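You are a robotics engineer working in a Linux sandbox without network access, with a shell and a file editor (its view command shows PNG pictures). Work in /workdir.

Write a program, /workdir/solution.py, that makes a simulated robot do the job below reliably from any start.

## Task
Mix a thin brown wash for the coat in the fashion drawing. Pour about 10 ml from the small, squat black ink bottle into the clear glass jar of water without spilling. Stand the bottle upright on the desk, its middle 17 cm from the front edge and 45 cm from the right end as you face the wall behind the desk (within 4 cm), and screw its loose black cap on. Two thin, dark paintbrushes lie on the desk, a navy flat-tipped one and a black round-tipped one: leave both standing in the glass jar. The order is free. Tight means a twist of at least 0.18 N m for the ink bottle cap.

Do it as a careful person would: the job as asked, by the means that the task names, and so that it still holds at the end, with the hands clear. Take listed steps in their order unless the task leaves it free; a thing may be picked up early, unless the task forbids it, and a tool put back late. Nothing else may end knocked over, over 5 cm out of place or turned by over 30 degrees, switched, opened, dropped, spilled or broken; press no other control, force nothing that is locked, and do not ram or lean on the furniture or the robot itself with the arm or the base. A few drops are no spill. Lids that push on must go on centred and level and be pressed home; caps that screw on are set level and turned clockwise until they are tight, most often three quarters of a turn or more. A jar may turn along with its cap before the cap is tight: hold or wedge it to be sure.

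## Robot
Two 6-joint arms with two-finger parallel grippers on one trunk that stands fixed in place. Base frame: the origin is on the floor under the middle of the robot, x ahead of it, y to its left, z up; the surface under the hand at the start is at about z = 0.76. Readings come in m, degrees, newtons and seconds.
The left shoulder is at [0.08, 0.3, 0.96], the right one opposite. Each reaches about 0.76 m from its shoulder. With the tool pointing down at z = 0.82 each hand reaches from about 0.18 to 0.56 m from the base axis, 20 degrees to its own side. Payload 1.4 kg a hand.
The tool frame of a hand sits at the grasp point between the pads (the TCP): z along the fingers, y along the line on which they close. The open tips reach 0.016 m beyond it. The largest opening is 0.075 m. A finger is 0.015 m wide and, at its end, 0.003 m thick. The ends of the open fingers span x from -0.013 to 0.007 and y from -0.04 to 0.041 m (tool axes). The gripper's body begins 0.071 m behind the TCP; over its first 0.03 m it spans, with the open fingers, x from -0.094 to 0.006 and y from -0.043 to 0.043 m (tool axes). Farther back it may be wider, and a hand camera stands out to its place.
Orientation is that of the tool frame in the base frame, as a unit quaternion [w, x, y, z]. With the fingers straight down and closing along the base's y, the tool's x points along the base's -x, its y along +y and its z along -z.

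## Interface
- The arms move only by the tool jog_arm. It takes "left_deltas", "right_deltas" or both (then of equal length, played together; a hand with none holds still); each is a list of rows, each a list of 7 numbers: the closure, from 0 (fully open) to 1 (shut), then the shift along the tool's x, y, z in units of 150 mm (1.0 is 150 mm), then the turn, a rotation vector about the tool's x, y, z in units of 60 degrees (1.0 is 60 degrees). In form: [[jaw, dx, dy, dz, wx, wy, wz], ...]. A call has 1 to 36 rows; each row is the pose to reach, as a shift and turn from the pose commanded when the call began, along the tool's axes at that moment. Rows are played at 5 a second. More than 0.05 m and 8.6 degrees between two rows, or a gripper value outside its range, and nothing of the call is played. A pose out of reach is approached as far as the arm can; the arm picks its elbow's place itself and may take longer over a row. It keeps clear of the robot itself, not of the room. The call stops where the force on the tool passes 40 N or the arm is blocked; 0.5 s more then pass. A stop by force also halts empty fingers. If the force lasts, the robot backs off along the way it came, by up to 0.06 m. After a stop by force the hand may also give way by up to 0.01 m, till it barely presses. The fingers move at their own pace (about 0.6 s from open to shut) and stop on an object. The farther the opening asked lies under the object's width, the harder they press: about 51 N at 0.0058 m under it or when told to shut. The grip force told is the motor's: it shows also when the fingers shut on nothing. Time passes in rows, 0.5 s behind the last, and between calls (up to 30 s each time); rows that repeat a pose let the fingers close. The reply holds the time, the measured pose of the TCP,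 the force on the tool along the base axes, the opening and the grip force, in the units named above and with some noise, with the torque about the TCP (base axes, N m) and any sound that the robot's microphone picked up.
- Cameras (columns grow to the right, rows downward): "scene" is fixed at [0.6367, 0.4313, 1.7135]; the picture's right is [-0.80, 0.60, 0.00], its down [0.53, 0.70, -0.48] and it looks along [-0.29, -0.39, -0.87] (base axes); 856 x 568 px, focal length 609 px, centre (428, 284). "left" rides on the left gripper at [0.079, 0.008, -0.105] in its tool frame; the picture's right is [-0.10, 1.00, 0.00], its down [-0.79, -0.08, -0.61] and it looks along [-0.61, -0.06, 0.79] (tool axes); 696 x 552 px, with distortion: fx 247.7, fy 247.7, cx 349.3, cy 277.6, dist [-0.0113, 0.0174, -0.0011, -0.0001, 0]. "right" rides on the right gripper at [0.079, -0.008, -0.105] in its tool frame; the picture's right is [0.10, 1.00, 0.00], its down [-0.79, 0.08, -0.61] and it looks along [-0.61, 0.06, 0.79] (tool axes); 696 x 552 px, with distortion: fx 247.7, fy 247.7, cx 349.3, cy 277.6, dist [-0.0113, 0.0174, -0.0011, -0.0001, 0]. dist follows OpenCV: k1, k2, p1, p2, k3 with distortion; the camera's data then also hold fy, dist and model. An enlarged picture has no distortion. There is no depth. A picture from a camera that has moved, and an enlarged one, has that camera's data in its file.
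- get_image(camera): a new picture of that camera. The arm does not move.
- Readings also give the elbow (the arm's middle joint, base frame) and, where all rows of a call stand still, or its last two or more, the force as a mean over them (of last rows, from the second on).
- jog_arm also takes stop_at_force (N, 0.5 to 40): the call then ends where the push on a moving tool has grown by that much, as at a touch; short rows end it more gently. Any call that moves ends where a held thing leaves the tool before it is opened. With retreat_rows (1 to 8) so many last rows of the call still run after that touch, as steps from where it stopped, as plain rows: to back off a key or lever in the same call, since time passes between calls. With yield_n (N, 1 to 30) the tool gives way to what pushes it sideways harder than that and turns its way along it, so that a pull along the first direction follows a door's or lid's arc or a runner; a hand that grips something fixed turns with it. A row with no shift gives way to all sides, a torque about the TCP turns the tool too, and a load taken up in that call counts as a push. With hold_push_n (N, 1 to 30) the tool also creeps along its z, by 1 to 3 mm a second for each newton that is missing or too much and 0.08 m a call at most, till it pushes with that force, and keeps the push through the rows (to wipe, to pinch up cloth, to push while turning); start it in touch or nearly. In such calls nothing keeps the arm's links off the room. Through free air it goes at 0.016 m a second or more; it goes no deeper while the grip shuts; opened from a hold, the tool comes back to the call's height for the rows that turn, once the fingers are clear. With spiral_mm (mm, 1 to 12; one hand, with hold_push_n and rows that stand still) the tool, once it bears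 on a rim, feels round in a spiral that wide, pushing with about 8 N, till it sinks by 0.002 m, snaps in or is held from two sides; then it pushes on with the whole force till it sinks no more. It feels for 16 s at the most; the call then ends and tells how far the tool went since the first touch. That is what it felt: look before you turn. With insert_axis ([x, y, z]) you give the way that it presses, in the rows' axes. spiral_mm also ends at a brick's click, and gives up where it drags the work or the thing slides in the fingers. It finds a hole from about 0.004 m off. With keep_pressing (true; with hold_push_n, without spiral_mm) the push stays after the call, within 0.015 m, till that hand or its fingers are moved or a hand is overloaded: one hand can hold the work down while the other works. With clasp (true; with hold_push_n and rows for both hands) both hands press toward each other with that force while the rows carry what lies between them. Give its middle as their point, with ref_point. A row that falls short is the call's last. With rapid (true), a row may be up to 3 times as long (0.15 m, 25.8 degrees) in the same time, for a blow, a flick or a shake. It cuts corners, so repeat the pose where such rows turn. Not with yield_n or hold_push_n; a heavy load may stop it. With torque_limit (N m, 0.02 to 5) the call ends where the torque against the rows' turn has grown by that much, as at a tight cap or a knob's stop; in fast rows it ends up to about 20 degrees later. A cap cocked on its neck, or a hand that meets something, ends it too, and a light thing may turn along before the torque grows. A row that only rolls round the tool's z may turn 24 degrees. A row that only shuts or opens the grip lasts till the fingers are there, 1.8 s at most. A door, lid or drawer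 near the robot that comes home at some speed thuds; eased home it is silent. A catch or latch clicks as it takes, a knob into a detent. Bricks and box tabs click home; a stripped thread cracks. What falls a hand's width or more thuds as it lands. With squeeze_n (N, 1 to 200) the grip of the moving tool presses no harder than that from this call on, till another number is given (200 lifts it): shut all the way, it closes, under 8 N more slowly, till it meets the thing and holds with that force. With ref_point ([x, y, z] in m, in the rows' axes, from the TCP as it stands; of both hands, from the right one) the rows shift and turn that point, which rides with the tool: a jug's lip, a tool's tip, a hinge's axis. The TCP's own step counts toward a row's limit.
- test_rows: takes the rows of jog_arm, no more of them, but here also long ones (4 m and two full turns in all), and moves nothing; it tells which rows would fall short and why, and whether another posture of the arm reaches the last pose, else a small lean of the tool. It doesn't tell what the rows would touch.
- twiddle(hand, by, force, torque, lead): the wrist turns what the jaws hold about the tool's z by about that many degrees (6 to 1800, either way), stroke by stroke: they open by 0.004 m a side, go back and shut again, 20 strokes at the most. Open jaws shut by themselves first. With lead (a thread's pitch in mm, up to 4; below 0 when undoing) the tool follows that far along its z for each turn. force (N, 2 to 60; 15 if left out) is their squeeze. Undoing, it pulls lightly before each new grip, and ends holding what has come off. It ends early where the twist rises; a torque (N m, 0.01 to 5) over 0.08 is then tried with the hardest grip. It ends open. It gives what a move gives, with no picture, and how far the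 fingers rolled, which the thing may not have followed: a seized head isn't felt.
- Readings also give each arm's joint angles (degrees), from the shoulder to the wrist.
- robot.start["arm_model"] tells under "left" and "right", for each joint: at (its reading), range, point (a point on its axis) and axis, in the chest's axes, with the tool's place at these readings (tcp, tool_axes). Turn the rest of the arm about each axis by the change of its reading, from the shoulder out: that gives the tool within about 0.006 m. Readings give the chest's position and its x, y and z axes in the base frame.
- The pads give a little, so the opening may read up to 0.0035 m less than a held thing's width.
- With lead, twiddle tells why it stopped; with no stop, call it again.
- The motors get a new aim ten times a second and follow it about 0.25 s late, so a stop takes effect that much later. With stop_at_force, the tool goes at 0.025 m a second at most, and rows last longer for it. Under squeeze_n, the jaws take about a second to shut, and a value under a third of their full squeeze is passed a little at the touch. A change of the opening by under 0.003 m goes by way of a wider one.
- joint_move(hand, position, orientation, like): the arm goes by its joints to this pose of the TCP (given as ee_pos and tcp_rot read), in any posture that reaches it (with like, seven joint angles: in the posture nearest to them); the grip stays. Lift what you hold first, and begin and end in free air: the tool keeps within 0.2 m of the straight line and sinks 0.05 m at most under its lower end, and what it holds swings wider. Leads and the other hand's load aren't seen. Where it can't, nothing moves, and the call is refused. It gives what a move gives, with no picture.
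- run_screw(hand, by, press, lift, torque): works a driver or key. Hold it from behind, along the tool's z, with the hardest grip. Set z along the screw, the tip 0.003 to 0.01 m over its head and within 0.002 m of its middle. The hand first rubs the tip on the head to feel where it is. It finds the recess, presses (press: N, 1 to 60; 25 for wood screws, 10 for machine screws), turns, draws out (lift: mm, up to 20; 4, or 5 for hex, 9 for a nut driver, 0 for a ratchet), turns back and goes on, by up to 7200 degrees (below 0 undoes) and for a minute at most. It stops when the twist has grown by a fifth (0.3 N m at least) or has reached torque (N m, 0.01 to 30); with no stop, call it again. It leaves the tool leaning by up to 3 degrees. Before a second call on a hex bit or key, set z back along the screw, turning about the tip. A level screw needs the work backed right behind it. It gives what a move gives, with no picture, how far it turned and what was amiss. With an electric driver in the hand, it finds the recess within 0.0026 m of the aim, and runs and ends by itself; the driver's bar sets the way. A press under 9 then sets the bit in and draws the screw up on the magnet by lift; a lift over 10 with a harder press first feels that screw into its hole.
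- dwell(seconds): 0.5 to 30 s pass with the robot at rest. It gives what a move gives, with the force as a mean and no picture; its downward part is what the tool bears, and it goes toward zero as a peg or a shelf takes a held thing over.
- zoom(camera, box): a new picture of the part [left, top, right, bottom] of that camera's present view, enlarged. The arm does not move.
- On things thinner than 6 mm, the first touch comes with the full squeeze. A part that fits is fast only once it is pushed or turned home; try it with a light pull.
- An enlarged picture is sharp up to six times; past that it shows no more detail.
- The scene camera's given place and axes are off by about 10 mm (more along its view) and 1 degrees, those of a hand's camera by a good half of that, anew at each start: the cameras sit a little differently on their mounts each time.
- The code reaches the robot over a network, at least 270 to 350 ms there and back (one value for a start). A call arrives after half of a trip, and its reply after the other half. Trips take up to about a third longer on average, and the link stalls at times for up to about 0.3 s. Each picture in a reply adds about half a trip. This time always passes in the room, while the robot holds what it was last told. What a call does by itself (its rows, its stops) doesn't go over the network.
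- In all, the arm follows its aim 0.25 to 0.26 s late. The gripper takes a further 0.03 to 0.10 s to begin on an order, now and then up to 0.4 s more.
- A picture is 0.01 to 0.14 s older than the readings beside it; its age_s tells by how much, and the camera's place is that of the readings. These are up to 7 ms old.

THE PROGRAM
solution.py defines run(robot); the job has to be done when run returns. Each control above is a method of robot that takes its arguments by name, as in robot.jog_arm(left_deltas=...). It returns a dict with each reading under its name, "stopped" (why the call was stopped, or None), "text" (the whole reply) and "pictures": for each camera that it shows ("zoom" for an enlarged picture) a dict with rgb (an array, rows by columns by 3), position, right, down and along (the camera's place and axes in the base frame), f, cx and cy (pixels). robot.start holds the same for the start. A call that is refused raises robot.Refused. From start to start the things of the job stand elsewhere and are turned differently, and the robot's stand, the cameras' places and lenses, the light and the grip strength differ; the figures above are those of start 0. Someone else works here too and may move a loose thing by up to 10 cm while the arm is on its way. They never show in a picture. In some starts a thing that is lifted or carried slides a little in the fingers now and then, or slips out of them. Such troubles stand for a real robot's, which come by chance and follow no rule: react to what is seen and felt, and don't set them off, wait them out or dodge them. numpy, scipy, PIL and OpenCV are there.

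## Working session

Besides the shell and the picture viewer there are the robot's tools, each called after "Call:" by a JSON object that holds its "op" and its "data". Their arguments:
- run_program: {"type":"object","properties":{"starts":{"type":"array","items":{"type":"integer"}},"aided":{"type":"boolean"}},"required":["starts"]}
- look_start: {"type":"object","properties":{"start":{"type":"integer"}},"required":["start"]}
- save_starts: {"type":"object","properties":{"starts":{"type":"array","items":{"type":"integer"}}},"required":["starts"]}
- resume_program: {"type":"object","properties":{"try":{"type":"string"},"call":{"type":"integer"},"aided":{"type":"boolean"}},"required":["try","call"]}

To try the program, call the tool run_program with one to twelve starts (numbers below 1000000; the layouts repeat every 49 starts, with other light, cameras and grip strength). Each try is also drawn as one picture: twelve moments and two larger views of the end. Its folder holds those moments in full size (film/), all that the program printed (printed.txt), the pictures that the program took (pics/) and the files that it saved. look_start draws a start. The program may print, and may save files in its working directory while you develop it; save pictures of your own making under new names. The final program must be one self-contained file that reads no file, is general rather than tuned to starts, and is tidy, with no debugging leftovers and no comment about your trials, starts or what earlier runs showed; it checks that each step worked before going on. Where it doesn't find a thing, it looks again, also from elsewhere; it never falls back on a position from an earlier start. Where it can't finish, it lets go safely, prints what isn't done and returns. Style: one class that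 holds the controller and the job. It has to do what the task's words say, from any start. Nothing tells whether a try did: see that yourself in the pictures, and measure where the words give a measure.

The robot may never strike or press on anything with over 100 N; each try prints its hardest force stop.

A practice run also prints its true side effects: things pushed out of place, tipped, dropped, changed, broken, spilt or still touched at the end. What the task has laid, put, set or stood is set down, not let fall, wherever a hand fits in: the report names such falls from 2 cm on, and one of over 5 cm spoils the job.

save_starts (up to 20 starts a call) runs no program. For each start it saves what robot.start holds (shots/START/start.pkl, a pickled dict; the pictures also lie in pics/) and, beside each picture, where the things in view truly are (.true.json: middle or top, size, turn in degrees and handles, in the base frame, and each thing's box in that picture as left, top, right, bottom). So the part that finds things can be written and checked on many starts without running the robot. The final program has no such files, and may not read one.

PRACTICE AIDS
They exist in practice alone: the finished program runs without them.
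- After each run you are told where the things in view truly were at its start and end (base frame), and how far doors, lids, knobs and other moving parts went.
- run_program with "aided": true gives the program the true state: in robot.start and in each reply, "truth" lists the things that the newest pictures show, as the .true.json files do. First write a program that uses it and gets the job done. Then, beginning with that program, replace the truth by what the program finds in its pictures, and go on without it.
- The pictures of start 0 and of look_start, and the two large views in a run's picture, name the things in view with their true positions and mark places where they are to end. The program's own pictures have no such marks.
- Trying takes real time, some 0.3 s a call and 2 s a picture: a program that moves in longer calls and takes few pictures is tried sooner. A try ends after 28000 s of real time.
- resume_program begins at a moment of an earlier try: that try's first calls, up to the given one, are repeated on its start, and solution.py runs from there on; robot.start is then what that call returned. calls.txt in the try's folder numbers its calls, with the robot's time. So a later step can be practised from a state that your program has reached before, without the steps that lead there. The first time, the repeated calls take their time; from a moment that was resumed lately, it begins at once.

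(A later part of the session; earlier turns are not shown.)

```bash
cd /workdir && sed -n 1,290p src/80_job*
```

```text
    # ------------------------------------------------------------ pouring

    def pouring(self, hand, held, heading, tilt):
        """Tool poses that tip the bottle's mouth down over the jar, away from a heading. While the bottle is
        nearly upright it stays beside the jar, on the shoulder's side."""
        jar, t = self.place('jar'), np.radians(tilt)[..., None]
        home = (shoulder(hand) - jar) * (1, 1, 0)
        beside = max(np.linalg.norm(home) - 0.44, 0.08) * np.maximum(1 - t / np.radians(50), 0) * unit(home)
        height = JAR_HEIGHT + 0.006 + BOTTLE_HEIGHT * np.maximum(np.cos(t), 0) + (BOTTLE_WIDTH / 2 + LIP[0]) * np.sin(t)
        R = rot(EZ, heading) @ rot(EY, -tilt)
        return pose(R, jar + beside + THROW * rot(EZ, heading)[..., 0] + height * EZ - R @ LIP) @ inv(held.T)

    def best_pour(self, hand, held):
        """The score of the best heading to pour from, and that heading."""
        heading, tilt = np.meshgrid(np.arange(-180, 180, 7.5), (0, 15, 30, 45, 60, 75, POUR_TILT + 3), indexing='ij')
        poses = self.pouring(hand, held, heading, tilt)
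        score = self.ease(hand, poses, BOTTLE_WIDTH, ('bottle', 'other'), 0.004, loaded=False)
        score -= np.nan_to_num(np.abs(np.diff(self.solve(hand, poses), axis=1)).max((1, 2))) / 40
        return score.max(), heading[np.argmax(score), 0]

    def pour_plan(self):
        """The hand that pours and its grasp, after bringing the bottle nearer if need be."""
        for _ in range(3):
            plans = []
            for hand, lean in product(SIDE, (-8, 0, 8)):
                poses = self.grasps('bottle', [lean])
                score, grasp = self.best_grasp(hand, 'bottle', poses)
                pour = self.best_pour(hand, self.grasped('bottle', self.where['bottle'], poses[0]))[0]
                plans.append((score + pour - abs(lean) / 30, pour, hand, grasp))
            score, _, hand, grasp = max(plans, key=lambda plan: plan[0])
            if score > -9:
                return hand, grasp
            _, pour, hand, _ = max(plans, key=lambda plan: plan[1])
            if pour < -9:
                break
            self.carry('bottle', *self.working_spots(hand, 'bottle'))
        raise RuntimeError('no hand can pour from the bottle into the jar')

    def tipped(self, hand):
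        return np.degrees(np.arccos(np.clip((self.tcp(hand) @ self.held[hand].T)[2, 2], -1, 1)))

    def tip(self, hand, heading, tilt, speed):
        """Tips the bottle on from where it is."""
        tilts = np.linspace(self.tipped(hand), tilt, 3 + int(abs(tilt - self.tipped(hand))))
        path = self.solve(hand, self.pouring(hand, self.held[hand], np.full(len(tilts), heading), tilts))
        if joint_room(path).min() < -2 or self.follow(hand, np.r_[[self.joints(hand)], path[1:]], speed):
            raise RuntimeError('the bottle cannot be tipped')

    def in_seat(self, hand, seat):
        """Whether the bottle sits as it was grasped. A swivel about the fingers' line hardly changes its outline,
        but it then shows farther across them."""
        return self.measure_held(hand) and abs((inv(seat) @ self.held[hand].T)[0, 3]) < 0.0014

    def bring_to_jar(self, hand):
        """Carries the bottle upright to the jar's side; gives the heading to pour from."""
        for _ in range(4):
            score, heading = self.best_pour(hand, self.held[hand])
            if score < -9:
                break
            self.travel(hand, self.pouring(hand, self.held[hand], heading, np.zeros(())), level=True, speed=0.7)
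            if self.jar_in_place(OTHER[hand]):
                return heading
        raise RuntimeError('the bottle cannot be brought over the jar')

    def tip_out(self, hand, seat):
        """Tips the bottle to the angle at which 10 ml have run out: briskly, as a trickle would creep down its neck.
        Does not begin if the bottle has swivelled in the fingers; tells whether it has poured."""
        heading = self.bring_to_jar(hand)
        try:
            self.tip(hand, heading, 55, 0.6)
            if not self.in_seat(hand, seat):
                return False
            self.tip(hand, heading, 68, 0.3)
            self.settle(hand, self.pouring(hand, self.held[hand], heading, np.array(68.0)), 0.0015)
            self.tip(hand, heading, POUR_TILT, 0.5)
            self.call('dwell', seconds=3)
            self.check_hold(hand)
            return True
        finally:
            if self.holding(hand):
                self.tip(hand, heading, 0, 0.6)

    def ink_has_arrived(self, helper):
        """Looks whether the water has turned dark or, if the ink is slow to mix, has risen."""
        for views in self.jar_pictures(helper):
            T, support = fit_shape(views, pose(p=self.surface()), SURFACE, (0, 0, 0, 0.5, 0.5, 5), 0.006, 'pale', 0.06)
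            inky = find_inky_water(views, search_plan(self.desk, 0.002, self.surface()), self.level)
            if inky is not None or (support > 0.35 and T[2, 3] > self.level + 0.0006):
                return True
        return False

    def pour(self):
        """Pours, and stands the bottle ready for its cap. Tipping it to the same angle again adds nothing if the ink
        has run out already, so that is done once more at most."""
        hand, grasp = self.pour_plan()
        spots, home = self.capping_spots(), on_desk(self.place('bottle'))
        if not self.tip_out(hand, self.pick(hand, 'bottle', grasp)):
            return self.put(hand, home[None], np.zeros(1))
        self.pours += 1
        self.done.add('ink poured')
        self.put(hand, *spots)
        self.park(hand)
        if self.pours == 1 and not self.ink_has_arrived(hand):
            self.done.remove('ink poured')

    # ------------------------------------------------------------ fetching the cap

    def drag_cap(self, hand):
        """Draws a far cap nearer, the hand lying on its side and bearing on the far rim with its shut fingers; tells
        whether it could."""
        cap = on_desk(self.place('cap'))
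        toward = heading_of(cap - shoulder(hand))
        heading, lean, roll = grid(toward + np.arange(-45, 46, 7.5), np.arange(40, 63, 2.5), (-90, 90))
        R, way = leaning(heading, lean) @ rot(EZ, roll), rot(EZ, heading)[..., 0]
        poses = pose(R, cap + 0.02 * way + (CAP_HEIGHT + 0.001) * EZ - TIP * R[..., 2])
        waits, ends = shifted(poses, 0.04 * EZ - 0.065 * way), shifted(poses, -DRAG * way)
        score = self.ease(hand, np.stack([waits, shifted(poses, 0.015 * EZ), poses, ends], 1), 0, ('desk', 'other', 'cap'))
        track = cap - way[:, None] * np.linspace(0.02, DRAG, 7)[:, None]
        score += np.minimum(self.gap(track, ['cap']) / 0.02, 1).mean(1) - lean / 40 - np.abs(heading - toward) / 60
        if score.max() < -9:
            return False
        k = np.argmax(score)
        self.park(OTHER[hand])
        self.jar_in_place(OTHER[hand])
        begin = self.approach(hand, 'cap', poses[k], 0.04, waits[k])
        self.jaw[hand] = 0
        self.shift(hand, shifted(begin, 0.012 * EZ), tolerance=0.0015, point=TIP * EZ)
        self.shift(hand, begin, 0.15)
        self.bear_down(hand, 2.5)
        self.shift(hand, shifted(self.tcp(hand), -DRAG * way[k]), 0.15)
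        self.bear_down(hand, 0)
        self.shift(hand, shifted(self.tcp(hand), 0.02 * EZ), 0.2)
        self.shift(hand, shifted(self.tcp(hand), 0.02 * EZ - 0.06 * way[k]))
        self.grip(hand, 0.04)
        self.note('cap', shifted(self.where['cap'], (0.02 - CAP_WIDTH / 2 - DRAG) * way[k]))
        self.recheck(hand, 'cap')
        return True

    def meeting(self, hand):
        """A tool pose at which a hand holds out the cap, and one in the cap's frame for the other to take it."""
        other, n = OTHER[hand], 40000
        R = leaning(self.random.uniform(-150, 150, n), self.random.uniform(0, 100, n))
        gives = pose(R @ rot(EZ, self.random.uniform(-180, 180, n)),
                     self.random.uniform((0.24, -0.16, DESK + 0.04), (0.55, 0.16, DESK + 0.19), (n, 3)))
        takes = pose(rot(EZ, self.random.choice((-90, 90), n)), (CAP_HEIGHT - TIP) * EZ)
        q, p = (self.solve(arm, np.stack([T, backed(T, 0.05)], 1))
                for arm, T in ((hand, gives), (other, gives @ self.held[hand].T @ takes)))
        rough = np.minimum(np.minimum(joint_room(q).min(1), joint_room(p).min(1)) / 15, 1)
        rough = np.where(rough > 0.2, rough + 3 * (DESK - gives[:, 2, 3]), -99)
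        best = np.argsort(-rough)[:300]
        room = np.minimum(self.room(hand, q[best].reshape(-1, 6), ignore=('other',)),
                          self.room(other, p[best].reshape(-1, 6), 0.045, ('other',))).reshape(len(best), -1).min(1)
        score = rough[best] + np.where(room > 0.01, np.minimum(room / 0.03, 1), -99)
        for k in best[np.argsort(-score)[:np.sum(score > -9)]]:
            if min(self.room(other, p[k], 0.045, loaded=False, other=mine).min() for mine in q[k]) > 0.002:
                return gives[k], takes[k]
        raise RuntimeError('the hands find no place to meet')

    def hand_over(self, hand):
        """Passes the cap to the other hand, which takes it from its closed top."""
        other, held = OTHER[hand], self.held[hand]
        give, take = self.meeting(hand)
        self.travel(hand, give)
        self.measure_held(hand)
        self.jaw[other] = CAP_WIDTH + 0.02
        self.travel(other, backed(self.tcp(hand) @ held.T @ take, 0.05))
        self.measure_held(hand)
        T = self.tcp(hand) @ held.T
        self.shift(other, backed(T @ take, 0.025), tolerance=0.0015)
        self.shift(other, T @ take, 0.25, tolerance=0.0008)
        self.hold(other, 'cap', T, cap_at(on_desk((0, 0), CAP_HEIGHT)))
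        self.let_go(hand)
        self.shift(hand, backed(self.tcp(hand), 0.05))
        self.check_hold(other)
        self.park(hand)

    def turn_cap_over(self, hand):
        """Gets a cap that lies open side up into a hand, by way of the other; tells whether they could reach it."""
        for _ in range(3):
            score, grasp = self.best_grasp(OTHER[hand], 'cap', self.grasps('cap', np.arange(0, 48, 2.5)))
            if score > 0:
                self.pick(OTHER[hand], 'cap', grasp)
                self.hand_over(OTHER[hand])
                return True
            if not self.drag_cap(OTHER[hand]):
                break
        return False

    def fetch_cap(self, hand):
        """Gets the cap into a hand, open side away from it."""
        self.place('cap')
        if self.where['cap'][2, 2] > 0:
            if self.turn_cap_over(hand):
                return
            if not self.turn_cap_over(OTHER[hand]):
                raise RuntimeError('the cap is out of reach')
            self.put(OTHER[hand], *self.working_spots(hand, 'cap'))
        for _ in range(3):
            score, grasp = self.best_grasp(hand, 'cap', self.grasps('cap', [0]))
            if score > 0:
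                return self.pick(hand, 'cap', grasp)
            self.carry('cap', *self.working_spots(hand, 'cap'))
        raise RuntimeError('the cap cannot be grasped')

    # ------------------------------------------------------------ screwing the cap on

    def capping_spots(self):
        """Spots near the goal where the cap can be screwed on, if possible also tightened, and how good they are."""
        for hand in sorted(SIDE, key=lambda hand: np.linalg.norm(shoulder(hand) - apply(self.desk, GOAL))):
            spots, bonus = self.working_spots(hand, 'bottle')
            if len(spots):
                return self.bracing_spots(spots, bonus)
        raise RuntimeError('there is no free place for the bottle')

    def capping_plan(self):
        """The hand that turns the cap, its heading at the start of a stroke, and the stroke's angle."""
        for _ in range(3):
            spot = on_desk(self.place('bottle'))
            plans = [(hand, *(values[0] for values in self.sweeps(hand, spot[None]))) for hand in SIDE]
            plans = [plan for plan in plans if plan[2] >= 90]
            if plans:
                return min(plans, key=lambda plan: np.linalg.norm(shoulder(plan[0]) - apply(self.desk, GOAL)))
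            self.carry('bottle', *self.capping_spots())
        raise RuntimeError('no hand can turn the cap')

    def over_neck(self, hand, heading, height):
        """The tool pose that holds the cap level over the bottle, with its top at a height."""
        return cap_at(on_desk(self.place('bottle'), height), heading) @ inv(self.held[hand].T)

    def lay_cap_on(self, hand, heading):
        """Lays the cap on the bottle's neck; tells whether it has gone over it."""
        self.travel(hand, self.over_neck(hand, heading, 0.12))
        if not self.measure_held(hand):
            raise RuntimeError('the cap does not sit well in the hand')
        self.look(hand)
        self.recheck(hand, 'bottle')
        self.shift(hand, self.over_neck(hand, heading, 0.085), 0.6)
        self.recheck(hand, 'bottle')
        rim = apply(self.held[hand].T, CAP_HEIGHT * EZ)
        self.shift(hand, self.over_neck(hand, heading, 0.065), tolerance=0.0006, point=rim)
        self.shift(hand, self.over_neck(hand, heading, 0.053), 0.15)
        self.bear_down(hand, 6)
        self.bear_down(hand, 10)
        if (self.tcp(hand) @ self.held[hand].T)[2, 3] > DESK + 0.0565:
            self.bear_down(hand, 0)
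            self.shift(hand, self.over_neck(hand, heading, 0.1), 0.3)
            return False
        return True

    def turn_cap(self, hand, heading, sweep):
        """Turns the cap clockwise, pressing on it so that the desk holds the bottle, and lets go of it.
        Where a jolt stops the arm, it goes on from there."""
        held, angle = self.held[hand], 0
        try:
            for _ in range(4):
                self.bear_down(hand, 14)
                top = (self.tcp(hand) @ held.T)[:3, 3]
                poses = cap_at(top, heading - np.linspace(angle, sweep, 60)) @ inv(held.T)
                stopped = self.follow(hand, self.solve(hand, poses))
                angle = wrap(heading - sweep / 2 - heading_of(-(self.tcp(hand) @ held.T)[:3, 0])) + sweep / 2
                if not stopped or angle > sweep - 10:
                    return
            raise RuntimeError('the cap cannot be turned')
        finally:
            self.turned += angle
            self.bear_down(hand, 0)
            self.note('bottle', pose(p=on_desk((self.tcp(hand) @ held.T)[:3, 3])))
            self.let_go(hand)
            self.slide(hand, hover(self.tcp(hand)))

    def start_cap(self):
        """Sets the cap on the bottle and gives it its first turn."""
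        hand, heading, sweep = self.capping_plan()
        self.fetch_cap(hand)
        if not any(self.lay_cap_on(hand, heading) for _ in range(3)):
            raise RuntimeError('the cap does not go over the neck')
        self.done.add('cap on')
        self.turn_cap(hand, heading, sweep)

    def run_cap_down(self):
        """Turns the cap to the end of its thread, where the bottle begins to turn along."""
        while self.turned < THREAD:
            hand, heading, sweep = self.capping_plan()
            self.park(OTHER[hand])
            grasp = cap_at(on_desk(self.place('bottle'), CAPPED_HEIGHT - BITE + TIP), heading)
            self.close_in(hand, 'bottle', grasp, CAP_WIDTH + CLEARANCE)
            self.hold(hand, 'cap', cap_at(self.place('bottle') + CAPPED_HEIGHT * EZ))
            self.turn_cap(hand, heading, min(sweep, THREAD + 15 - self.turned))
        self.recheck(hand, 'bottle')
```

```bash
cd /workdir && sed -n 290,530p src/80_job*; cat src/90_run.py; cat dev/devbase.py dev/full.py
```

```text
        self.recheck(hand, 'bottle')
        self.done.add('cap screwed down')

    # ------------------------------------------------------------ tightening the cap

    def best_brace(self, spot):
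        """How well one hand can turn the cap of a bottle at a spot while the other, facing it, holds the body:
        the score, the turning hand, its tool pose at the start of a stroke, and the other's tool pose."""
        heading, lean, low = grid(np.arange(-180, 180, 7.5), (-30, -40), (50, 54))
        R = leaning(heading + np.array([[STROKE], [-STROKE]]), lean)
        first, last = pose(R, spot + 0.0425 * EZ - TIP * R[..., 2])
        holds = pinches(spot + 0.01 * EZ - 0.004 * rot(EZ, heading)[..., 0], leaning(heading, low))
        turns, holds = np.stack([first, last, hover(first)], 1), np.stack([holds, aside(holds), hover(holds)], 1)
        plans = []
        for hand in SIDE:
            score = self.ease(OTHER[hand], holds, BOTTLE_WIDTH + 0.02, ('bottle', 'other', 'desk'))
            good = np.nonzero(score > 0)[0]
            if len(good):
                score[good] += self.ease(hand, turns[good], CAP_WIDTH + 0.014, ('bottle', 'other'), 0.005, loaded=False)
            plans += [(score[k] - 2, hand, k) for k in good if score[k] > 0]
        for score, hand, k in sorted(plans, reverse=True)[:12]:
            q, p = self.solve(hand, turns[k]), self.solve(OTHER[hand], holds[k])
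            if all(self.room(hand, q[:n], CAP_WIDTH, ('bottle', 'fingers'), False, p[j]).min() > 0.002
                   for n, j in ((2, 0), (3, 1))):
                return score, hand, first[k], holds[k, 0]
        return -99, None, None, None

    def bracing_spots(self, spots, bonus):
        """The best few of some spots, near the goal, at which the cap can be tightened; all if there is none."""
        far = np.linalg.norm(spots - apply(self.desk, GOAL), axis=1)
        bonus = bonus - 4 * far + 1.5 * (far < 0.021)
        good = list(islice((k for k in np.argsort(-bonus)[:150] if self.best_brace(spots[k])[0] > 0.8), 3))
        return (spots[good], bonus[good]) if good else (spots, bonus)

    def twist(self, hand):
        return self.now[hand + '_torque'][2]

    def ratchet(self, hand):
        """Turns the cap while the other hand holds the bottle, and back with the bottle let go, till two strokes
        in a row have ended at the twist of a tight cap."""
        other, begin, tight = OTHER[hand], self.tcp(hand), 0
        angles = np.linspace(0, 2 * STROKE, 29)
        path = self.solve(hand, pivot(rot(EZ, -angles), apply(begin, TIP * EZ)) @ begin)
        for _ in range(18):
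            self.shut(other, 'bottle', BOTTLE_WIDTH)
            for k in range(0, 28, 4):
                if self.follow(hand, path[k:k + 5], 0.3) or self.twist(hand) > TIGHT:
                    break
            tight = tight + 1 if self.twist(hand) > TIGHT else 0
            self.send(hand, [self.joints(hand)] * 2)
            self.grip(other, BOTTLE_WIDTH + 0.014)
            if tight == 2:
                return
            self.follow(hand, path[k + 4::-1], 0.6)
        raise RuntimeError('the cap does not get tight')

    def tighten_cap(self):
        for _ in range(3):
            score, hand, turn, hold = self.best_brace(on_desk(self.place('bottle')))
            if score > -9:
                break
            spots = self.free_spots('bottle')
            self.carry('bottle', *self.bracing_spots(spots, np.zeros(len(spots))))
        else:
            raise RuntimeError('the hands cannot both reach the bottle')
        other, turn = OTHER[hand], inv(self.where['bottle']) @ turn
        self.park(hand)
        self.jar_in_place(hand)
        hold = self.approach(other, 'bottle', hold, BOTTLE_WIDTH + 0.02)
        self.shift(other, aside(hold))
        self.close_in(hand, 'bottle', self.where['bottle'] @ turn, CAP_WIDTH + 0.014)
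        try:
            self.shut(hand, 'cap', CAP_WIDTH)
            self.shift(other, hold, 0.25, tolerance=0.001, point=TIP * EZ)
            self.ratchet(hand)
            self.done.add('cap tight')
        finally:
            self.grip(other, BOTTLE_WIDTH + 0.02)
            self.slide(other, aside(hold))
            self.grip(hand, CAP_WIDTH + 0.014)
            self.slide(hand, hover(self.tcp(hand)))
        self.recheck(hand, 'bottle')
        self.park_both(hand)

    def stand_bottle(self):
        offsets = np.stack(grid(*[np.linspace(-0.016, 0.016, 5)] * 2, [0]), -1)
        for _ in range(4):
            if np.linalg.norm((self.place('bottle') - apply(self.desk, GOAL))[:2]) < 0.027:
                return self.done.add('bottle in its place')
            self.carry('bottle', apply(self.desk, GOAL + offsets), -100 * np.linalg.norm(offsets, axis=1))
        raise RuntimeError('the bottle cannot be brought to its place')

    # ------------------------------------------------------------ the brushes

    def dips(self):
        """Poses of a brush that stands in the jar, leaning a little toward the rim, spun about itself in every way."""
        azimuth, tilt, spin = grid(np.arange(0, 360, 45), (7, 15, 23), HEADINGS)
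        tips = self.place('jar') - 0.065 * np.tan(np.radians(tilt))[:, None] * rot(EZ, azimuth)[..., 0]
        return pose(rot(EZ, azimuth) @ rot(EY, tilt) @ rot(EZ, spin - azimuth), tips + (JAR_FLOOR + 0.002) * EZ)

    def best_dip(self, hand, held):
        """The score of the best way to stand a brush in the jar, and the tool's poses above and in it."""
        dips = self.dips()
        inside = dips @ inv(held.T)
        poses = np.stack([shifted(inside, self.place('jar') + (JAR_HEIGHT + 0.02) * EZ - dips[:, :3, 3]), inside], 1)
        rough = np.minimum(joint_room(self.solve(hand, poses)).min(1) / 15, 1) - tilt_of(dips) / 60
        best = np.argsort(-rough + self.random.uniform(0, 0.3, len(rough)))[:60]
        score = self.ease(hand, poses[best], 0.02, ('other',), 0.005, loaded=False) - tilt_of(dips[best]) / 60
        return score.max(), poses[best[np.argmax(score)]]

    def brush_grips(self, name):
        """The grasps with which a brush can be stood in the jar, wherever it lies, as score, hand and tool pose."""
        grasps, grips = self.grasps(name, np.arange(-30, 51, 10)), []
        for hand, grasp in product(SIDE, grasps[(inv(self.where[name]) @ grasps)[:, 2, 3] > 0.11]):
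            score = self.best_dip(hand, self.grasped(name, self.where[name], grasp))[0] - tilt_of(grasp) / 100
            if score > -9:
                grips.append((score, hand, grasp))
        return sorted(grips, key=lambda grip: -grip[0])

    def brush_ease(self, hand, grasps):
        return self.ease(hand, np.stack([grasps, hover(grasps)], 1), 2 * BRUSH_RADIUS + CLEARANCE, ('desk', 'other'))

    def brush_plan(self, name):
        """The hand and the grasp that take a brush to the jar, after laying it down anew if need be."""
        for _ in range(3):
            grips = self.brush_grips(name)
            if not grips:
                break
            scores = [score + self.brush_ease(hand, grasp[None])[0] for score, hand, grasp in grips]
            if max(scores) > -9:
                return grips[np.argmax(scores)][1:]
            spots = self.free_spots(name)
            moves, bonus = placings(spots) @ pose(p=self.place(name) * (-1, -1, 0)), -9.0
            for score, hand, grasp in grips[:4]:
                ease = np.full(len(moves), -99.0)
                best = np.argsort(-joint_room(self.solve(hand, hover(moves @ grasp))))[:1000]
                ease[best] = self.brush_ease(hand, moves[best] @ grasp)
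                bonus = np.maximum(bonus, score + 2 * ease)
            self.carry(name, spots, bonus.reshape(len(spots), -1))
        raise RuntimeError(f'no hand can take the {name} to the jar')

    def see_standing(self, name):
        """Looks whether a brush stands in the jar; it then becomes an obstacle."""
        jar = self.place('jar')
        hand = min(SIDE, key=lambda hand: np.linalg.norm(shoulder(hand) - jar))
        self.posts['handles'], views = (jar, 0.075, DESK + BRUSHES[name][3]), []
        try:
            self.park(OTHER[hand])
            for _ in range(2):
                views += filter(None, [self.observe(hand, jar + 0.12 * EZ, views)])
            self.park(hand)
        finally:
            del self.posts['handles']
        views.append(self.zoom('scene', self.scene, around(jar + 0.12 * EZ, 0.12), 140))
        T = find_standing([view for view in views if view is not None], jar, name)
        if T is not None:
            self.standing[name] = inv(self.where['jar']) @ T
            self.note('jar', self.where['jar'])
        return T is not None

    def dip_brush(self, name):
        """Takes a brush off the desk, lowers it into the jar, lets go and draws the hand up along it."""
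        hand, grasp = self.brush_plan(name)
        self.pick(hand, name, grasp)
        for _ in range(4):
            score, (above, inside) = self.best_dip(hand, self.held[hand])
            if score < -9:
                raise RuntimeError(f'the {name} cannot be brought into the jar')
            self.travel(hand, above, speed=0.8)
            if self.jar_in_place(OTHER[hand]):
                break
        self.check_hold(hand)
        self.settle(hand, above, 0.002)
        if self.slide(hand, inside, 0.35, tolerance=0.002):
            self.shift(hand, above)
            raise RuntimeError(f'the {name} does not go into the jar')
        self.let_go(hand)
        self.shift(hand, above, 0.35)

    def stand_brush(self, name):
        if name in self.where or not self.see_standing(name):
            self.dip_brush(name)
            if not self.see_standing(name):
                raise RuntimeError(f'the {name} is not to be seen in the jar')
        self.done.add(f'{name} in the jar')

    # ------------------------------------------------------------ the job

    def recover(self):
        """Sets down what the hands hold and draws them back; where the things are has to be seen anew."""
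        for hand in sorted(SIDE, key=self.holding):
            self.anchor(hand)
            if self.holding(hand) and self.held[hand].name == 'cap' and 'cap on' in self.done:
                self.let_go(hand)
            if self.holding(hand):
                if not self.held[OTHER[hand]]:
                    self.park(OTHER[hand])
                spots = self.free_spots(self.held[hand].name)
                self.put(hand, spots, -5 * np.linalg.norm(spots - self.tcp(hand)[:3, 3], axis=1))
            elif self.room(hand, self.joints(hand))[0] < 0.02:
                self.slide(hand, hover(self.tcp(hand)))
        self.park_both('right')
        self.where.clear()
        self.troubled = False

    def attempt(self, step, *arguments):
        """Runs a step, after clearing up behind one that failed."""
        try:
            if self.troubled:
                self.recover()
            step(*arguments)
        except (RuntimeError, self.robot.Refused) as trouble:
            print(f'Trouble: {trouble}.')
            self.troubled = True

    def begin(self):
        self.take_stock(self.survey())
        self.done.add('desk surveyed')

    def work(self):
        steps = (('desk surveyed', None, self.begin),
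                 ('ink poured', 'desk surveyed', self.pour),
                 ('cap on', 'desk surveyed', self.start_cap),
                 ('cap screwed down', 'cap on', self.run_cap_down),
                 ('cap tight', 'cap screwed down', self.tighten_cap),
                 ('bottle in its place', 'desk surveyed', self.stand_bottle),
                 *((f'{name} in the jar', 'desk surveyed', self.stand_brush, name) for name in BRUSHES))
        for goal, need, *step in steps:
            for _ in range(6):
                if goal not in self.done and need in self.done | {None} and self.now['time_s'] < PATIENCE:
                    self.attempt(*step)
        self.attempt(self.park_both, 'right')
        missing = [step[0] for step in steps if step[0] not in self.done]
        print('Not done: ' + ', '.join(missing) + '.' if missing else 'The job is done.')


def run(robot):
    InkWash(robot).work()


# ================= dev harness
import pickle, time, traceback, os


def START0():
    return pickle.load(open('/workdir/shots/0/start.pkl', 'rb'))


class Slim(pickle.Pickler):
    def reducer_override(self, o):
        if isinstance(o, SimpleNamespace) and hasattr(o, 'rgb'):
            return SimpleNamespace, (), {k: v for k, v in vars(o).items() if not (isinstance(v, np.ndarray) and v.shape[:2] == o.rgb.shape[:2] and k not in ('rgb', 'clear'))}
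        return NotImplemented


def views_in(o):
    if isinstance(o, SimpleNamespace) and hasattr(o, 'rgb'): yield o
    elif isinstance(o, dict):
        for v in o.values(): yield from views_in(v)
    elif isinstance(o, (list, tuple)):
        for v in o: yield from views_in(v)


def fatten(v):
    if not hasattr(v, 'light'):
        for k, x in vars(make_view(dict(rgb=v.rgb, f=v.f, cx=0, cy=0), v.T)).items():
            if not hasattr(v, k): setattr(v, k, x)


class Dev(InkWash):
    count = 0
    log = None

    def call(self, name, **a):
        r = super().call(name, **a)
        self.count += 1
        if self.log is not None and 'left_ee_pos' in r:
            self.log.append(dict(n=self.count, name=name, args={k: v for k, v in a.items() if 'deltas' not in k},
                                 r={k: v for k, v in r.items() if k not in ('pictures',)},
                                 aim={h: np.array(self.aim[h]) for h in SIDE}))
        return r

    def dump(self, name, **extra):
        d = {k: v for k, v in vars(self).items() if k not in ('robot',)}
        d['count'] = self.count
        d['plan'] = None
        with open(name + '.pkl', 'wb') as f:
            Slim(f).dump((d, extra))
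        print('DUMP', name, 'after call', self.count, 't', self.now['time_s'])

    @classmethod
    def restore(cls, robot, path):
        self = cls.__new__(cls)
        d, extra = pickle.load(open(path, 'rb'))
        d.pop('lead', None); d.pop('load', None); d.setdefault('command', dict(d['aim']))
        InkWash.__init__(self, SimpleNamespace(start=START0())); d.pop('plan'); vars(self).update(d)
        for v in views_in((d, extra)): fatten(v)
        self.fixes = [SimpleNamespace(hand=v.hand, q=v.q, slack=v.slack, T=v.T, **vars(v.match)) if hasattr(v, 'match') else v for v in self.fixes]
        self.robot = robot
        return self, extra


def save(name, view):
    cv2.imwrite(name + '.png', np.ascontiguousarray(view.rgb[..., ::-1]))

def tru(reply, *names):
    return [t for t in reply.get('truth', []) if any(n in t['name'] for n in names)]

np.set_printoptions(precision=3, suppress=True, linewidth=200)


def setup(robot, path):
    job, ex = Dev.restore(robot, path); job.log = []
    views = ex['tiles'] + ex['views']
    job.desk = find_desk([ex['whole']] + views)[0]; job.floor = DESK + 0.008
    pl = search_plan(job.desk, 0.002)
    job.water = find_jar(views, pl); job.jar = on_desk(job.water); job.bottle = find_bottle(views, pl)
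    job.cap = find_cap(views, search_plan(job.desk, 0.001))
    job.posts = dict(jar=(job.jar, 0.042, DESK + 0.11), bottle=(job.bottle, 0.024, DESK + 0.05))
    desk, known = from_above(views, job.plan, 0.004, ('desk',))
    lit = ((desk < 0.5) & known & (np.linalg.norm(job.plan.points - job.cap, axis=-1) > 0.0165)).astype(np.float32)
    job.litter = cv2.GaussianBlur(lit, (0, 0), 1.5)
    return job


def marked(name, view, T, profile):
    im = np.ascontiguousarray(view.rgb[..., ::-1]).copy()
    for p in project(view, outline(view, T, profile)[0]): cv2.circle(im, tuple(int(x) for x in np.clip(p + .5, -99, 9999)), 1, (0, 255, 0), -1)
    cv2.imwrite(name + '.png', im)


def close(job, name, hand, T, spread, profile=CAP, more=()):
    v = job.zoom(hand, job.camera(hand), around(apply(T, profile[-1, 1] / 2 * EZ), profile[:, 0].max() + 0.015), 116)
    N, sup = fit_shape([v, *more], T, profile, spread, 0.005)
    marked(name, v, N, profile); D = inv(T) @ N
    print(name, 'sup %.2f' % sup, D[:3, 3] * 1000, turn_of(D[:3, :3]))
    return N


def state(job, h, tag='', names=('ink bottle',)):
    r = job.now; T = job.tcp(h)
    print(tag, 'p', np.round(T[:3, 3] * 1000, 1), 'yaw %.1f tilt %.1f' % (heading_of(T[:3, 0]), np.degrees(np.arccos(-T[2, 2]))), 'lead', np.round(job.lead(h), 2), 'F', r.get(h + '_mean force', r[h + '_force']), 'M', r[h + '_torque'], r['stopped'] or '',
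          [(t['centre'], t['yaw'], t['tilt']) for t in tru(r, *names)], [l for l in r['text'].split('\n') if 'sound' in l or 'heard' in l])


def key_of(r): return np.r_[r['time_s'] / 1000, r['left_ee_pos'], r['right_ee_pos']]


def resumed(cls, robot):
    import glob
    k = key_of(robot.start)
    best = min(glob.glob('/workdir/runs/*/*.key'), key=lambda f: (round(np.abs(np.loadtxt(f) - k).max(), 5), -os.path.getmtime(f)))
    print('resuming', best, np.abs(np.loadtxt(best) - k).max())
    job, ex = cls.restore(robot, best[:-4] + '.pkl'); job.log = None
    return job, ex


TRUE = {'bottle': 'ink bottle', 'cap': 'ink bottle cap', 'jar': 'jar of clean water', 'black brush': 'black round brush', 'navy brush': 'navy flat brush'}


class Talk(Dev):
    shots = 0
    def say(self, *a): print('[%d %.0fs]' % (self.count, self.now['time_s']), *a)
    def dump(self, name, **extra):
        vars(self).pop('last', None)
        super().dump(name, **extra); np.savetxt(name + '.key', key_of(self.now))
    def call(self, name, **a):
        r = super().call(name, **a)
        for l in r.get('text', '').split('\n'):
            if 'sound' in l.lower() or 'heard' in l or 'microphone' in l: self.say('SOUND', l)
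        if r.get('stopped'): self.say('STOPPED', r['stopped'])
        if r.get('truth') and 'pictures' in r and r['pictures']: self.truth = {t['name']: t for t in r['truth']}
        return r
    def true(self, name):
        t = getattr(self, 'truth', {}).get(TRUE[name]); return t and (t['centre'], t.get('yaw'), t.get('tilt'))
    def zoom(self, *a):
        self.last = super().zoom(*a); return self.last
    def close_up(self, hand, name, T, *a, **k):
        global fit_shape
        real, got = fit_shape, []
        def spy(*a, **k): r = real(*a, **k); got.append((a[0], *r)); return r
        fit_shape = spy
        try: N = super().close_up(hand, name, T, *a, **k)
        finally: fit_shape = real
        for views, M, sup in got:
            D = inv(T) @ M
            for i, v in enumerate(views): marked('c%03d_%d_%s' % (self.count, i, name[:5]), v, M, self.shape(name))
            self.say('close', hand, name, 'held' if self.held[hand] and self.held[hand].name == name else '', 'sup %.2f' % sup, np.round(D[:3, 3] * 1000, 1), np.round(turn_of(D[:3, :3]), 1), 'at', np.round(M[:3, 3], 4), 'tilt %.1f' % tilt_of(M), self.true(name) or '')
        return N
    def jar_in_place(self, *a):
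        global find_jar
        real, b = find_jar, self.surface()
        def spy(views, *a): w = real(views, *a); self.say('jar', len(views), None if w is None else np.round((w - b) * 1000, 1)); return w
        find_jar = spy
        try: d = super().jar_in_place(*a)
        finally: find_jar = real
        if not d: self.say('JAR MOVED', np.round(self.place('jar'), 4), self.true('jar') or '')
        return d
    def ink_has_arrived(self, *a):
        d = super().ink_has_arrived(*a); self.say('ink arrived', d); return d
    def settle(self, hand, T, tolerance=0.0008, *a, **k):
        d = super().settle(hand, T, tolerance, *a, **k)
        if d > tolerance + 0.0005: self.say('UNSETTLED', hand, '%.1f' % (d * 1000), np.round((T - self.tcp(hand))[:3, 3] * 1000, 1), 'q', np.round(self.joints(hand), 1), 'lead', np.round(self.lead(hand), 1), 'F', self.now[hand + '_force'], self.now['text'][:150].split('\n')[0])
        return d
    def hold(self, hand, name, *a, **k):
        try: return super().hold(hand, name, *a, **k)
        finally: self.say('hold', hand, name, self.opening(hand), self.now[hand + '_finger_force'], 'lean %.0f' % tilt_of(self.tcp(hand)), 'F', self.now[hand + '_force'])
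    def grip(self, hand, opening, *a, **k):
        r = super().grip(hand, opening, *a, **k)
        if opening == 0: self.say('shut', hand, r, self.now[hand + '_finger_force'], 'tip z %.1f' % (apply(self.tcp(hand), TIP * EZ)[2] * 1000 - 760))
        return r
    def twist(self, hand):
        m = super().twist(hand); o = OTHER[hand]
        if getattr(self, 'said', None) != self.count:
            self.say('twist %.2f other %.2f' % (m, self.now[o + '_torque'][2]), 'lead', np.round(self.lead(hand), 1), np.round(self.lead(o), 1), 'F', self.now[hand + '_force'], self.now[o + '_force'], 'M', self.now[hand + '_torque'], 'open', self.opening(hand), self.opening(o))
        self.said = self.count
        return m
    def bear_down(self, hand, force):
        super().bear_down(hand, force); h = self.held[hand]
        self.say('press', force, self.now[hand + '_force'], 'M', self.now[hand + '_torque'], 'z %.1f' % (((self.tcp(hand) @ h.T) if h else self.tcp(hand))[2, 3] * 1000 - 760))
    def tip(self, hand, *a):
        super().tip(hand, *a); self.say('tip', a, '%.1f' % self.tipped(hand), 'lip', np.round((apply(self.tcp(hand) @ self.held[hand].T, LIP) - self.place('jar')) * 1000, 1))
    def take_stock(self, views):
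        super().take_stock(views); self.say('stock', {k: np.round(T[:3, 3], 3).tolist() for k, T in self.where.items()}, 'level %.4f' % (self.level or 0), 'cap z', self.where['cap'][2, 2] if 'cap' in self.where else None)
    def see_standing(self, name):
        n = super().see_standing(name); self.say('standing', name, n, n and 'tilt %.0f' % tilt_of(self.standing[name])); return n
    def attempt(self, step, *a):
        if self.now['time_s'] - self.t0 > LIMIT: raise SystemError('time')
        def logged(*a):
            try: step(*a)
            except Exception:
                traceback.print_exc(file=__import__('sys').stdout, limit=-4); raise
        super().attempt(logged, *a)
        if self.troubled:
            self.troubles += 1; self.dump('trouble%03d' % self.count)
            if self.troubles > TROUBLES: raise SystemError('troubles')
    def recover(self):
        try: super().recover()
        except Exception:
            traceback.print_exc(file=__import__('sys').stdout, limit=-4); raise


def staged(name):
    def method(self, *a, **k):
        if name in STAGES: self.dump('%s%03d' % (name, self.count))
        self.say('>', name, *[x for x in a if isinstance(x, str)])
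        return getattr(super(Talk, self), name)(*a, **k)
    setattr(Talk, name, method)
STAGES = ('pour', 'start_cap', 'run_cap_down', 'tighten_cap', 'stand_bottle', 'stand_brush')
for _n in STAGES + ('pick', 'put', 'drag_cap', 'hand_over', 'lay_cap_on', 'turn_cap', 'carry', 'let_go', 'look_around'): staged(_n)
LIMIT, TROUBLES = 1500, 4

def run(robot):
    job = resumed(Talk, robot)[0] if robot.start['time_s'] > 1 else Talk(robot)
    job.t0, job.troubles = robot.start['time_s'], 0
    try: job.work()
    except Exception: traceback.print_exc(file=__import__('sys').stdout, limit=-2)
    job.say('END', job.done, np.round(apply(inv(job.desk), job.where['bottle'][:3, 3]), 3) if 'bottle' in job.where else None)
```

```bash
cd /workdir && ls runs | tail -12 && grep -n "" runs/031_start123/printed.txt | sed -n '/stand_brush navy/,+48p' | cut -c1-260 | head -70; sed -n 280,300p runs/031_start123/calls.txt | cut -c1-200
```

```text
029_start81
029_start92
029_start96
030_start0
031_start100
031_start102
031_start103
031_start113
031_start123
031_start126
031_start130
031_start141
96:[260 596s] > stand_brush navy brush
97:[260 596s] > carry navy brush
98:[260 596s] > pick left navy brush
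99:[261 596s] jar 1 [0.4 1.4 0. ]
100:[264 612s] close left navy brush  sup 0.89 [ 0.  -1.4  0.8] [-0.1  0.   0. ] at [0.376 0.017 0.762] tilt 90.0 ([0.269, 0.02, 0.763], -90.0, 90)
101:[267 619s] press 2.5 [-0.5, 0.0, 2.9] M [-0.09, -0.05, 0.01] z 16.3
102:[268 620s] press 0 [-0.5, 0.1, 0.3] M [0.0, 0.02, -0.01] z 16.5
103:[269 623s] shut left 0.004 35.7 tip z 0.6
104:[269 623s] hold left navy brush 0.004 35.7 lean 0 F [0.0, 0.7, 0.2]
105:[270 625s] > put left
106:[274 637s] press 4 [-2.0, 0.5, 8.4] M [-0.11, 0.02, -0.05] z 1.7
107:[275 638s] press 0.5 [0.1, 0.4, 0.5] M [-0.03, 0.01, -0.01] z 2.0
108:[275 638s] > let_go left
109:[277 642s] press 0 [-0.5, 0.2, 0.4] M [-0.01, -0.03, 0.02] z 17.1
110:[279 644s] close left navy brush  sup 0.92 [-0.  -0.3  0.5] [ 0.1 -0.  -0. ] at [0.287 0.077 0.762] tilt 90.0 ([0.306, 0.175, 0.763], 165.0, 90)
111:[279 644s] > pick left navy brush
112:[280 644s] jar 1 [0.6 1.2 0. ]
113:[283 656s] close left navy brush  sup 1.00 [-0.   0.2 -0.3] [-0. -0.  0.] at [0.287 0.076 0.762] tilt 90.0 ([0.306, 0.175, 0.763], 165.0, 90)
114:[286 662s] press 2.5 [-2.2, 0.0, 4.5] M [0.06, -0.01, -0.01] z 16.2
115:[287 664s] press 0 [-0.5, -0.2, 0.1] M [-0.03, 0.01, -0.02] z 16.7
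116:[288 667s] shut left 0.0032 35.4 tip z 0.5
117:[288 667s] hold left navy brush 0.0032 35.4 lean 0 F [0.6, -1.0, 0.7]
118:[292 682s] jar 1 [0.5 1.3 0. ]
119:[295 689s] > let_go left
120:[305 712s] standing navy brush False False
121:Traceback (most recent call last):
122:  File "solution.py", line 2464, in logged
123:    try: step(*a)
124:         ~~~~^^^^
125:  File "solution.py", line 2481, in method
126:    return getattr(super(Talk, self), name)(*a, **k)
127:           ~~~~~~~~~~~~~~~~~~~~~~~~~~~~~~~~^^^^^^^^^
128:  File "solution.py", line 2222, in stand_brush
129:    raise RuntimeError(f'the {name} is not to be seen in the jar')
130:RuntimeError: the navy brush is not to be seen in the jar
131:Trouble: the navy brush is not to be seen in the jar.
132:DUMP trouble305 after call 305 t 712.0
133:DUMP stand_brush307 after call 307 t 715.1
134:[307 715s] > stand_brush navy brush
135:[307 715s] > look_around
136:[345 805s] stock {'jar': [0.432, 0.074, 0.76], 'bottle': [0.393, -0.205, 0.76], 'navy brush': [0.507, 0.295, 0.762]} level 0.8218 cap z None
137:[353 841s] standing navy brush False False
138:[353 841s] > pick left navy brush
139:[354 841s] jar 1 [-0.3 -0.1  0. ]
140:[359 852s] close left navy brush  sup 0.22 [-0.   2.8 -0. ] [ 0.5 -0.  -0. ] at [0.51  0.294 0.762] tilt 90.0 ([0.39, 0.032, 0.763], 77.0, 90)
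141:Traceback (most recent call last):
142:  File "solution.py", line 1685, in pick
143:    self.close_in(hand, name, grasp, WIDTHS[name] + CLEARANCE)
144:    ~~~~~~~~~~~~~^^^^^^^^^^^^^^^^^^^^^^^^^^^^^^^^^^^^^^^^^^^^^
157:[362 860s] > stand_brush navy brush
158:[362 860s] > look_around
159:[402 961s] stock {'jar': [0.432, 0.074, 0.76], 'bottle': [0.394, -0.205, 0.76]} level 0.8218 cap z None
160:[410 994s] standing navy brush False False
161:[410 994s] > look_around
162:[450 1094s] stock {'jar': [0.432, 0.074, 0.76], 'bottle': [0.394, -0.205, 0.76]} level 0.8218 cap z None
163:Traceback (most recent call last):
164:  File "solution.py", line 2164, in brush_plan
165:    grips = self.brush_grips(name)
166:  File "solution.py", line 2151, in brush_grips
167:    grasps, grips = self.grasps(name, np.arange(-30, 51, 10)), []
168:                    ~~~~~~~~~~~^^^^^^^^^^^^^^^^^^^^^^^^^^^^^^
169:  File "solution.py", line 1553, in grasps
170:    place, T = self.place(name), self.where[name]
171:               ~~~~~~~~~~^^^^^^
172:  File "solution.py", line 1420, in place
173:    raise RuntimeError(f'the {name} is not to be seen')
174:RuntimeError: the navy brush is not to be seen
175:Trouble: the navy brush is not to be seen.
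176:DUMP trouble450 after call 450 t 1094.0
177:DUMP stand_brush452 after call 452 t 1109.8
280 648.3 s zoom
281 655.5 s jog_arm
282 655.8 s get_image
283 657.1 s zoom
284 659.6 s jog_arm
285 661.1 s jog_arm
286 662.5 s jog_arm
287 664.0 s jog_arm
288 666.9 s jog_arm
289 669.0 s jog_arm
290 675.7 s jog_arm
291 681.8 s jog_arm
292 682.2 s zoom
293 683.5 s jog_arm
294 687.6 s jog_arm
295 688.6 s jog_arm
296 690.5 s jog_arm
297 694.6 s jog_arm
298 698.3 s jog_arm
299 699.7 s dwell
300 700.0 s get_image
```

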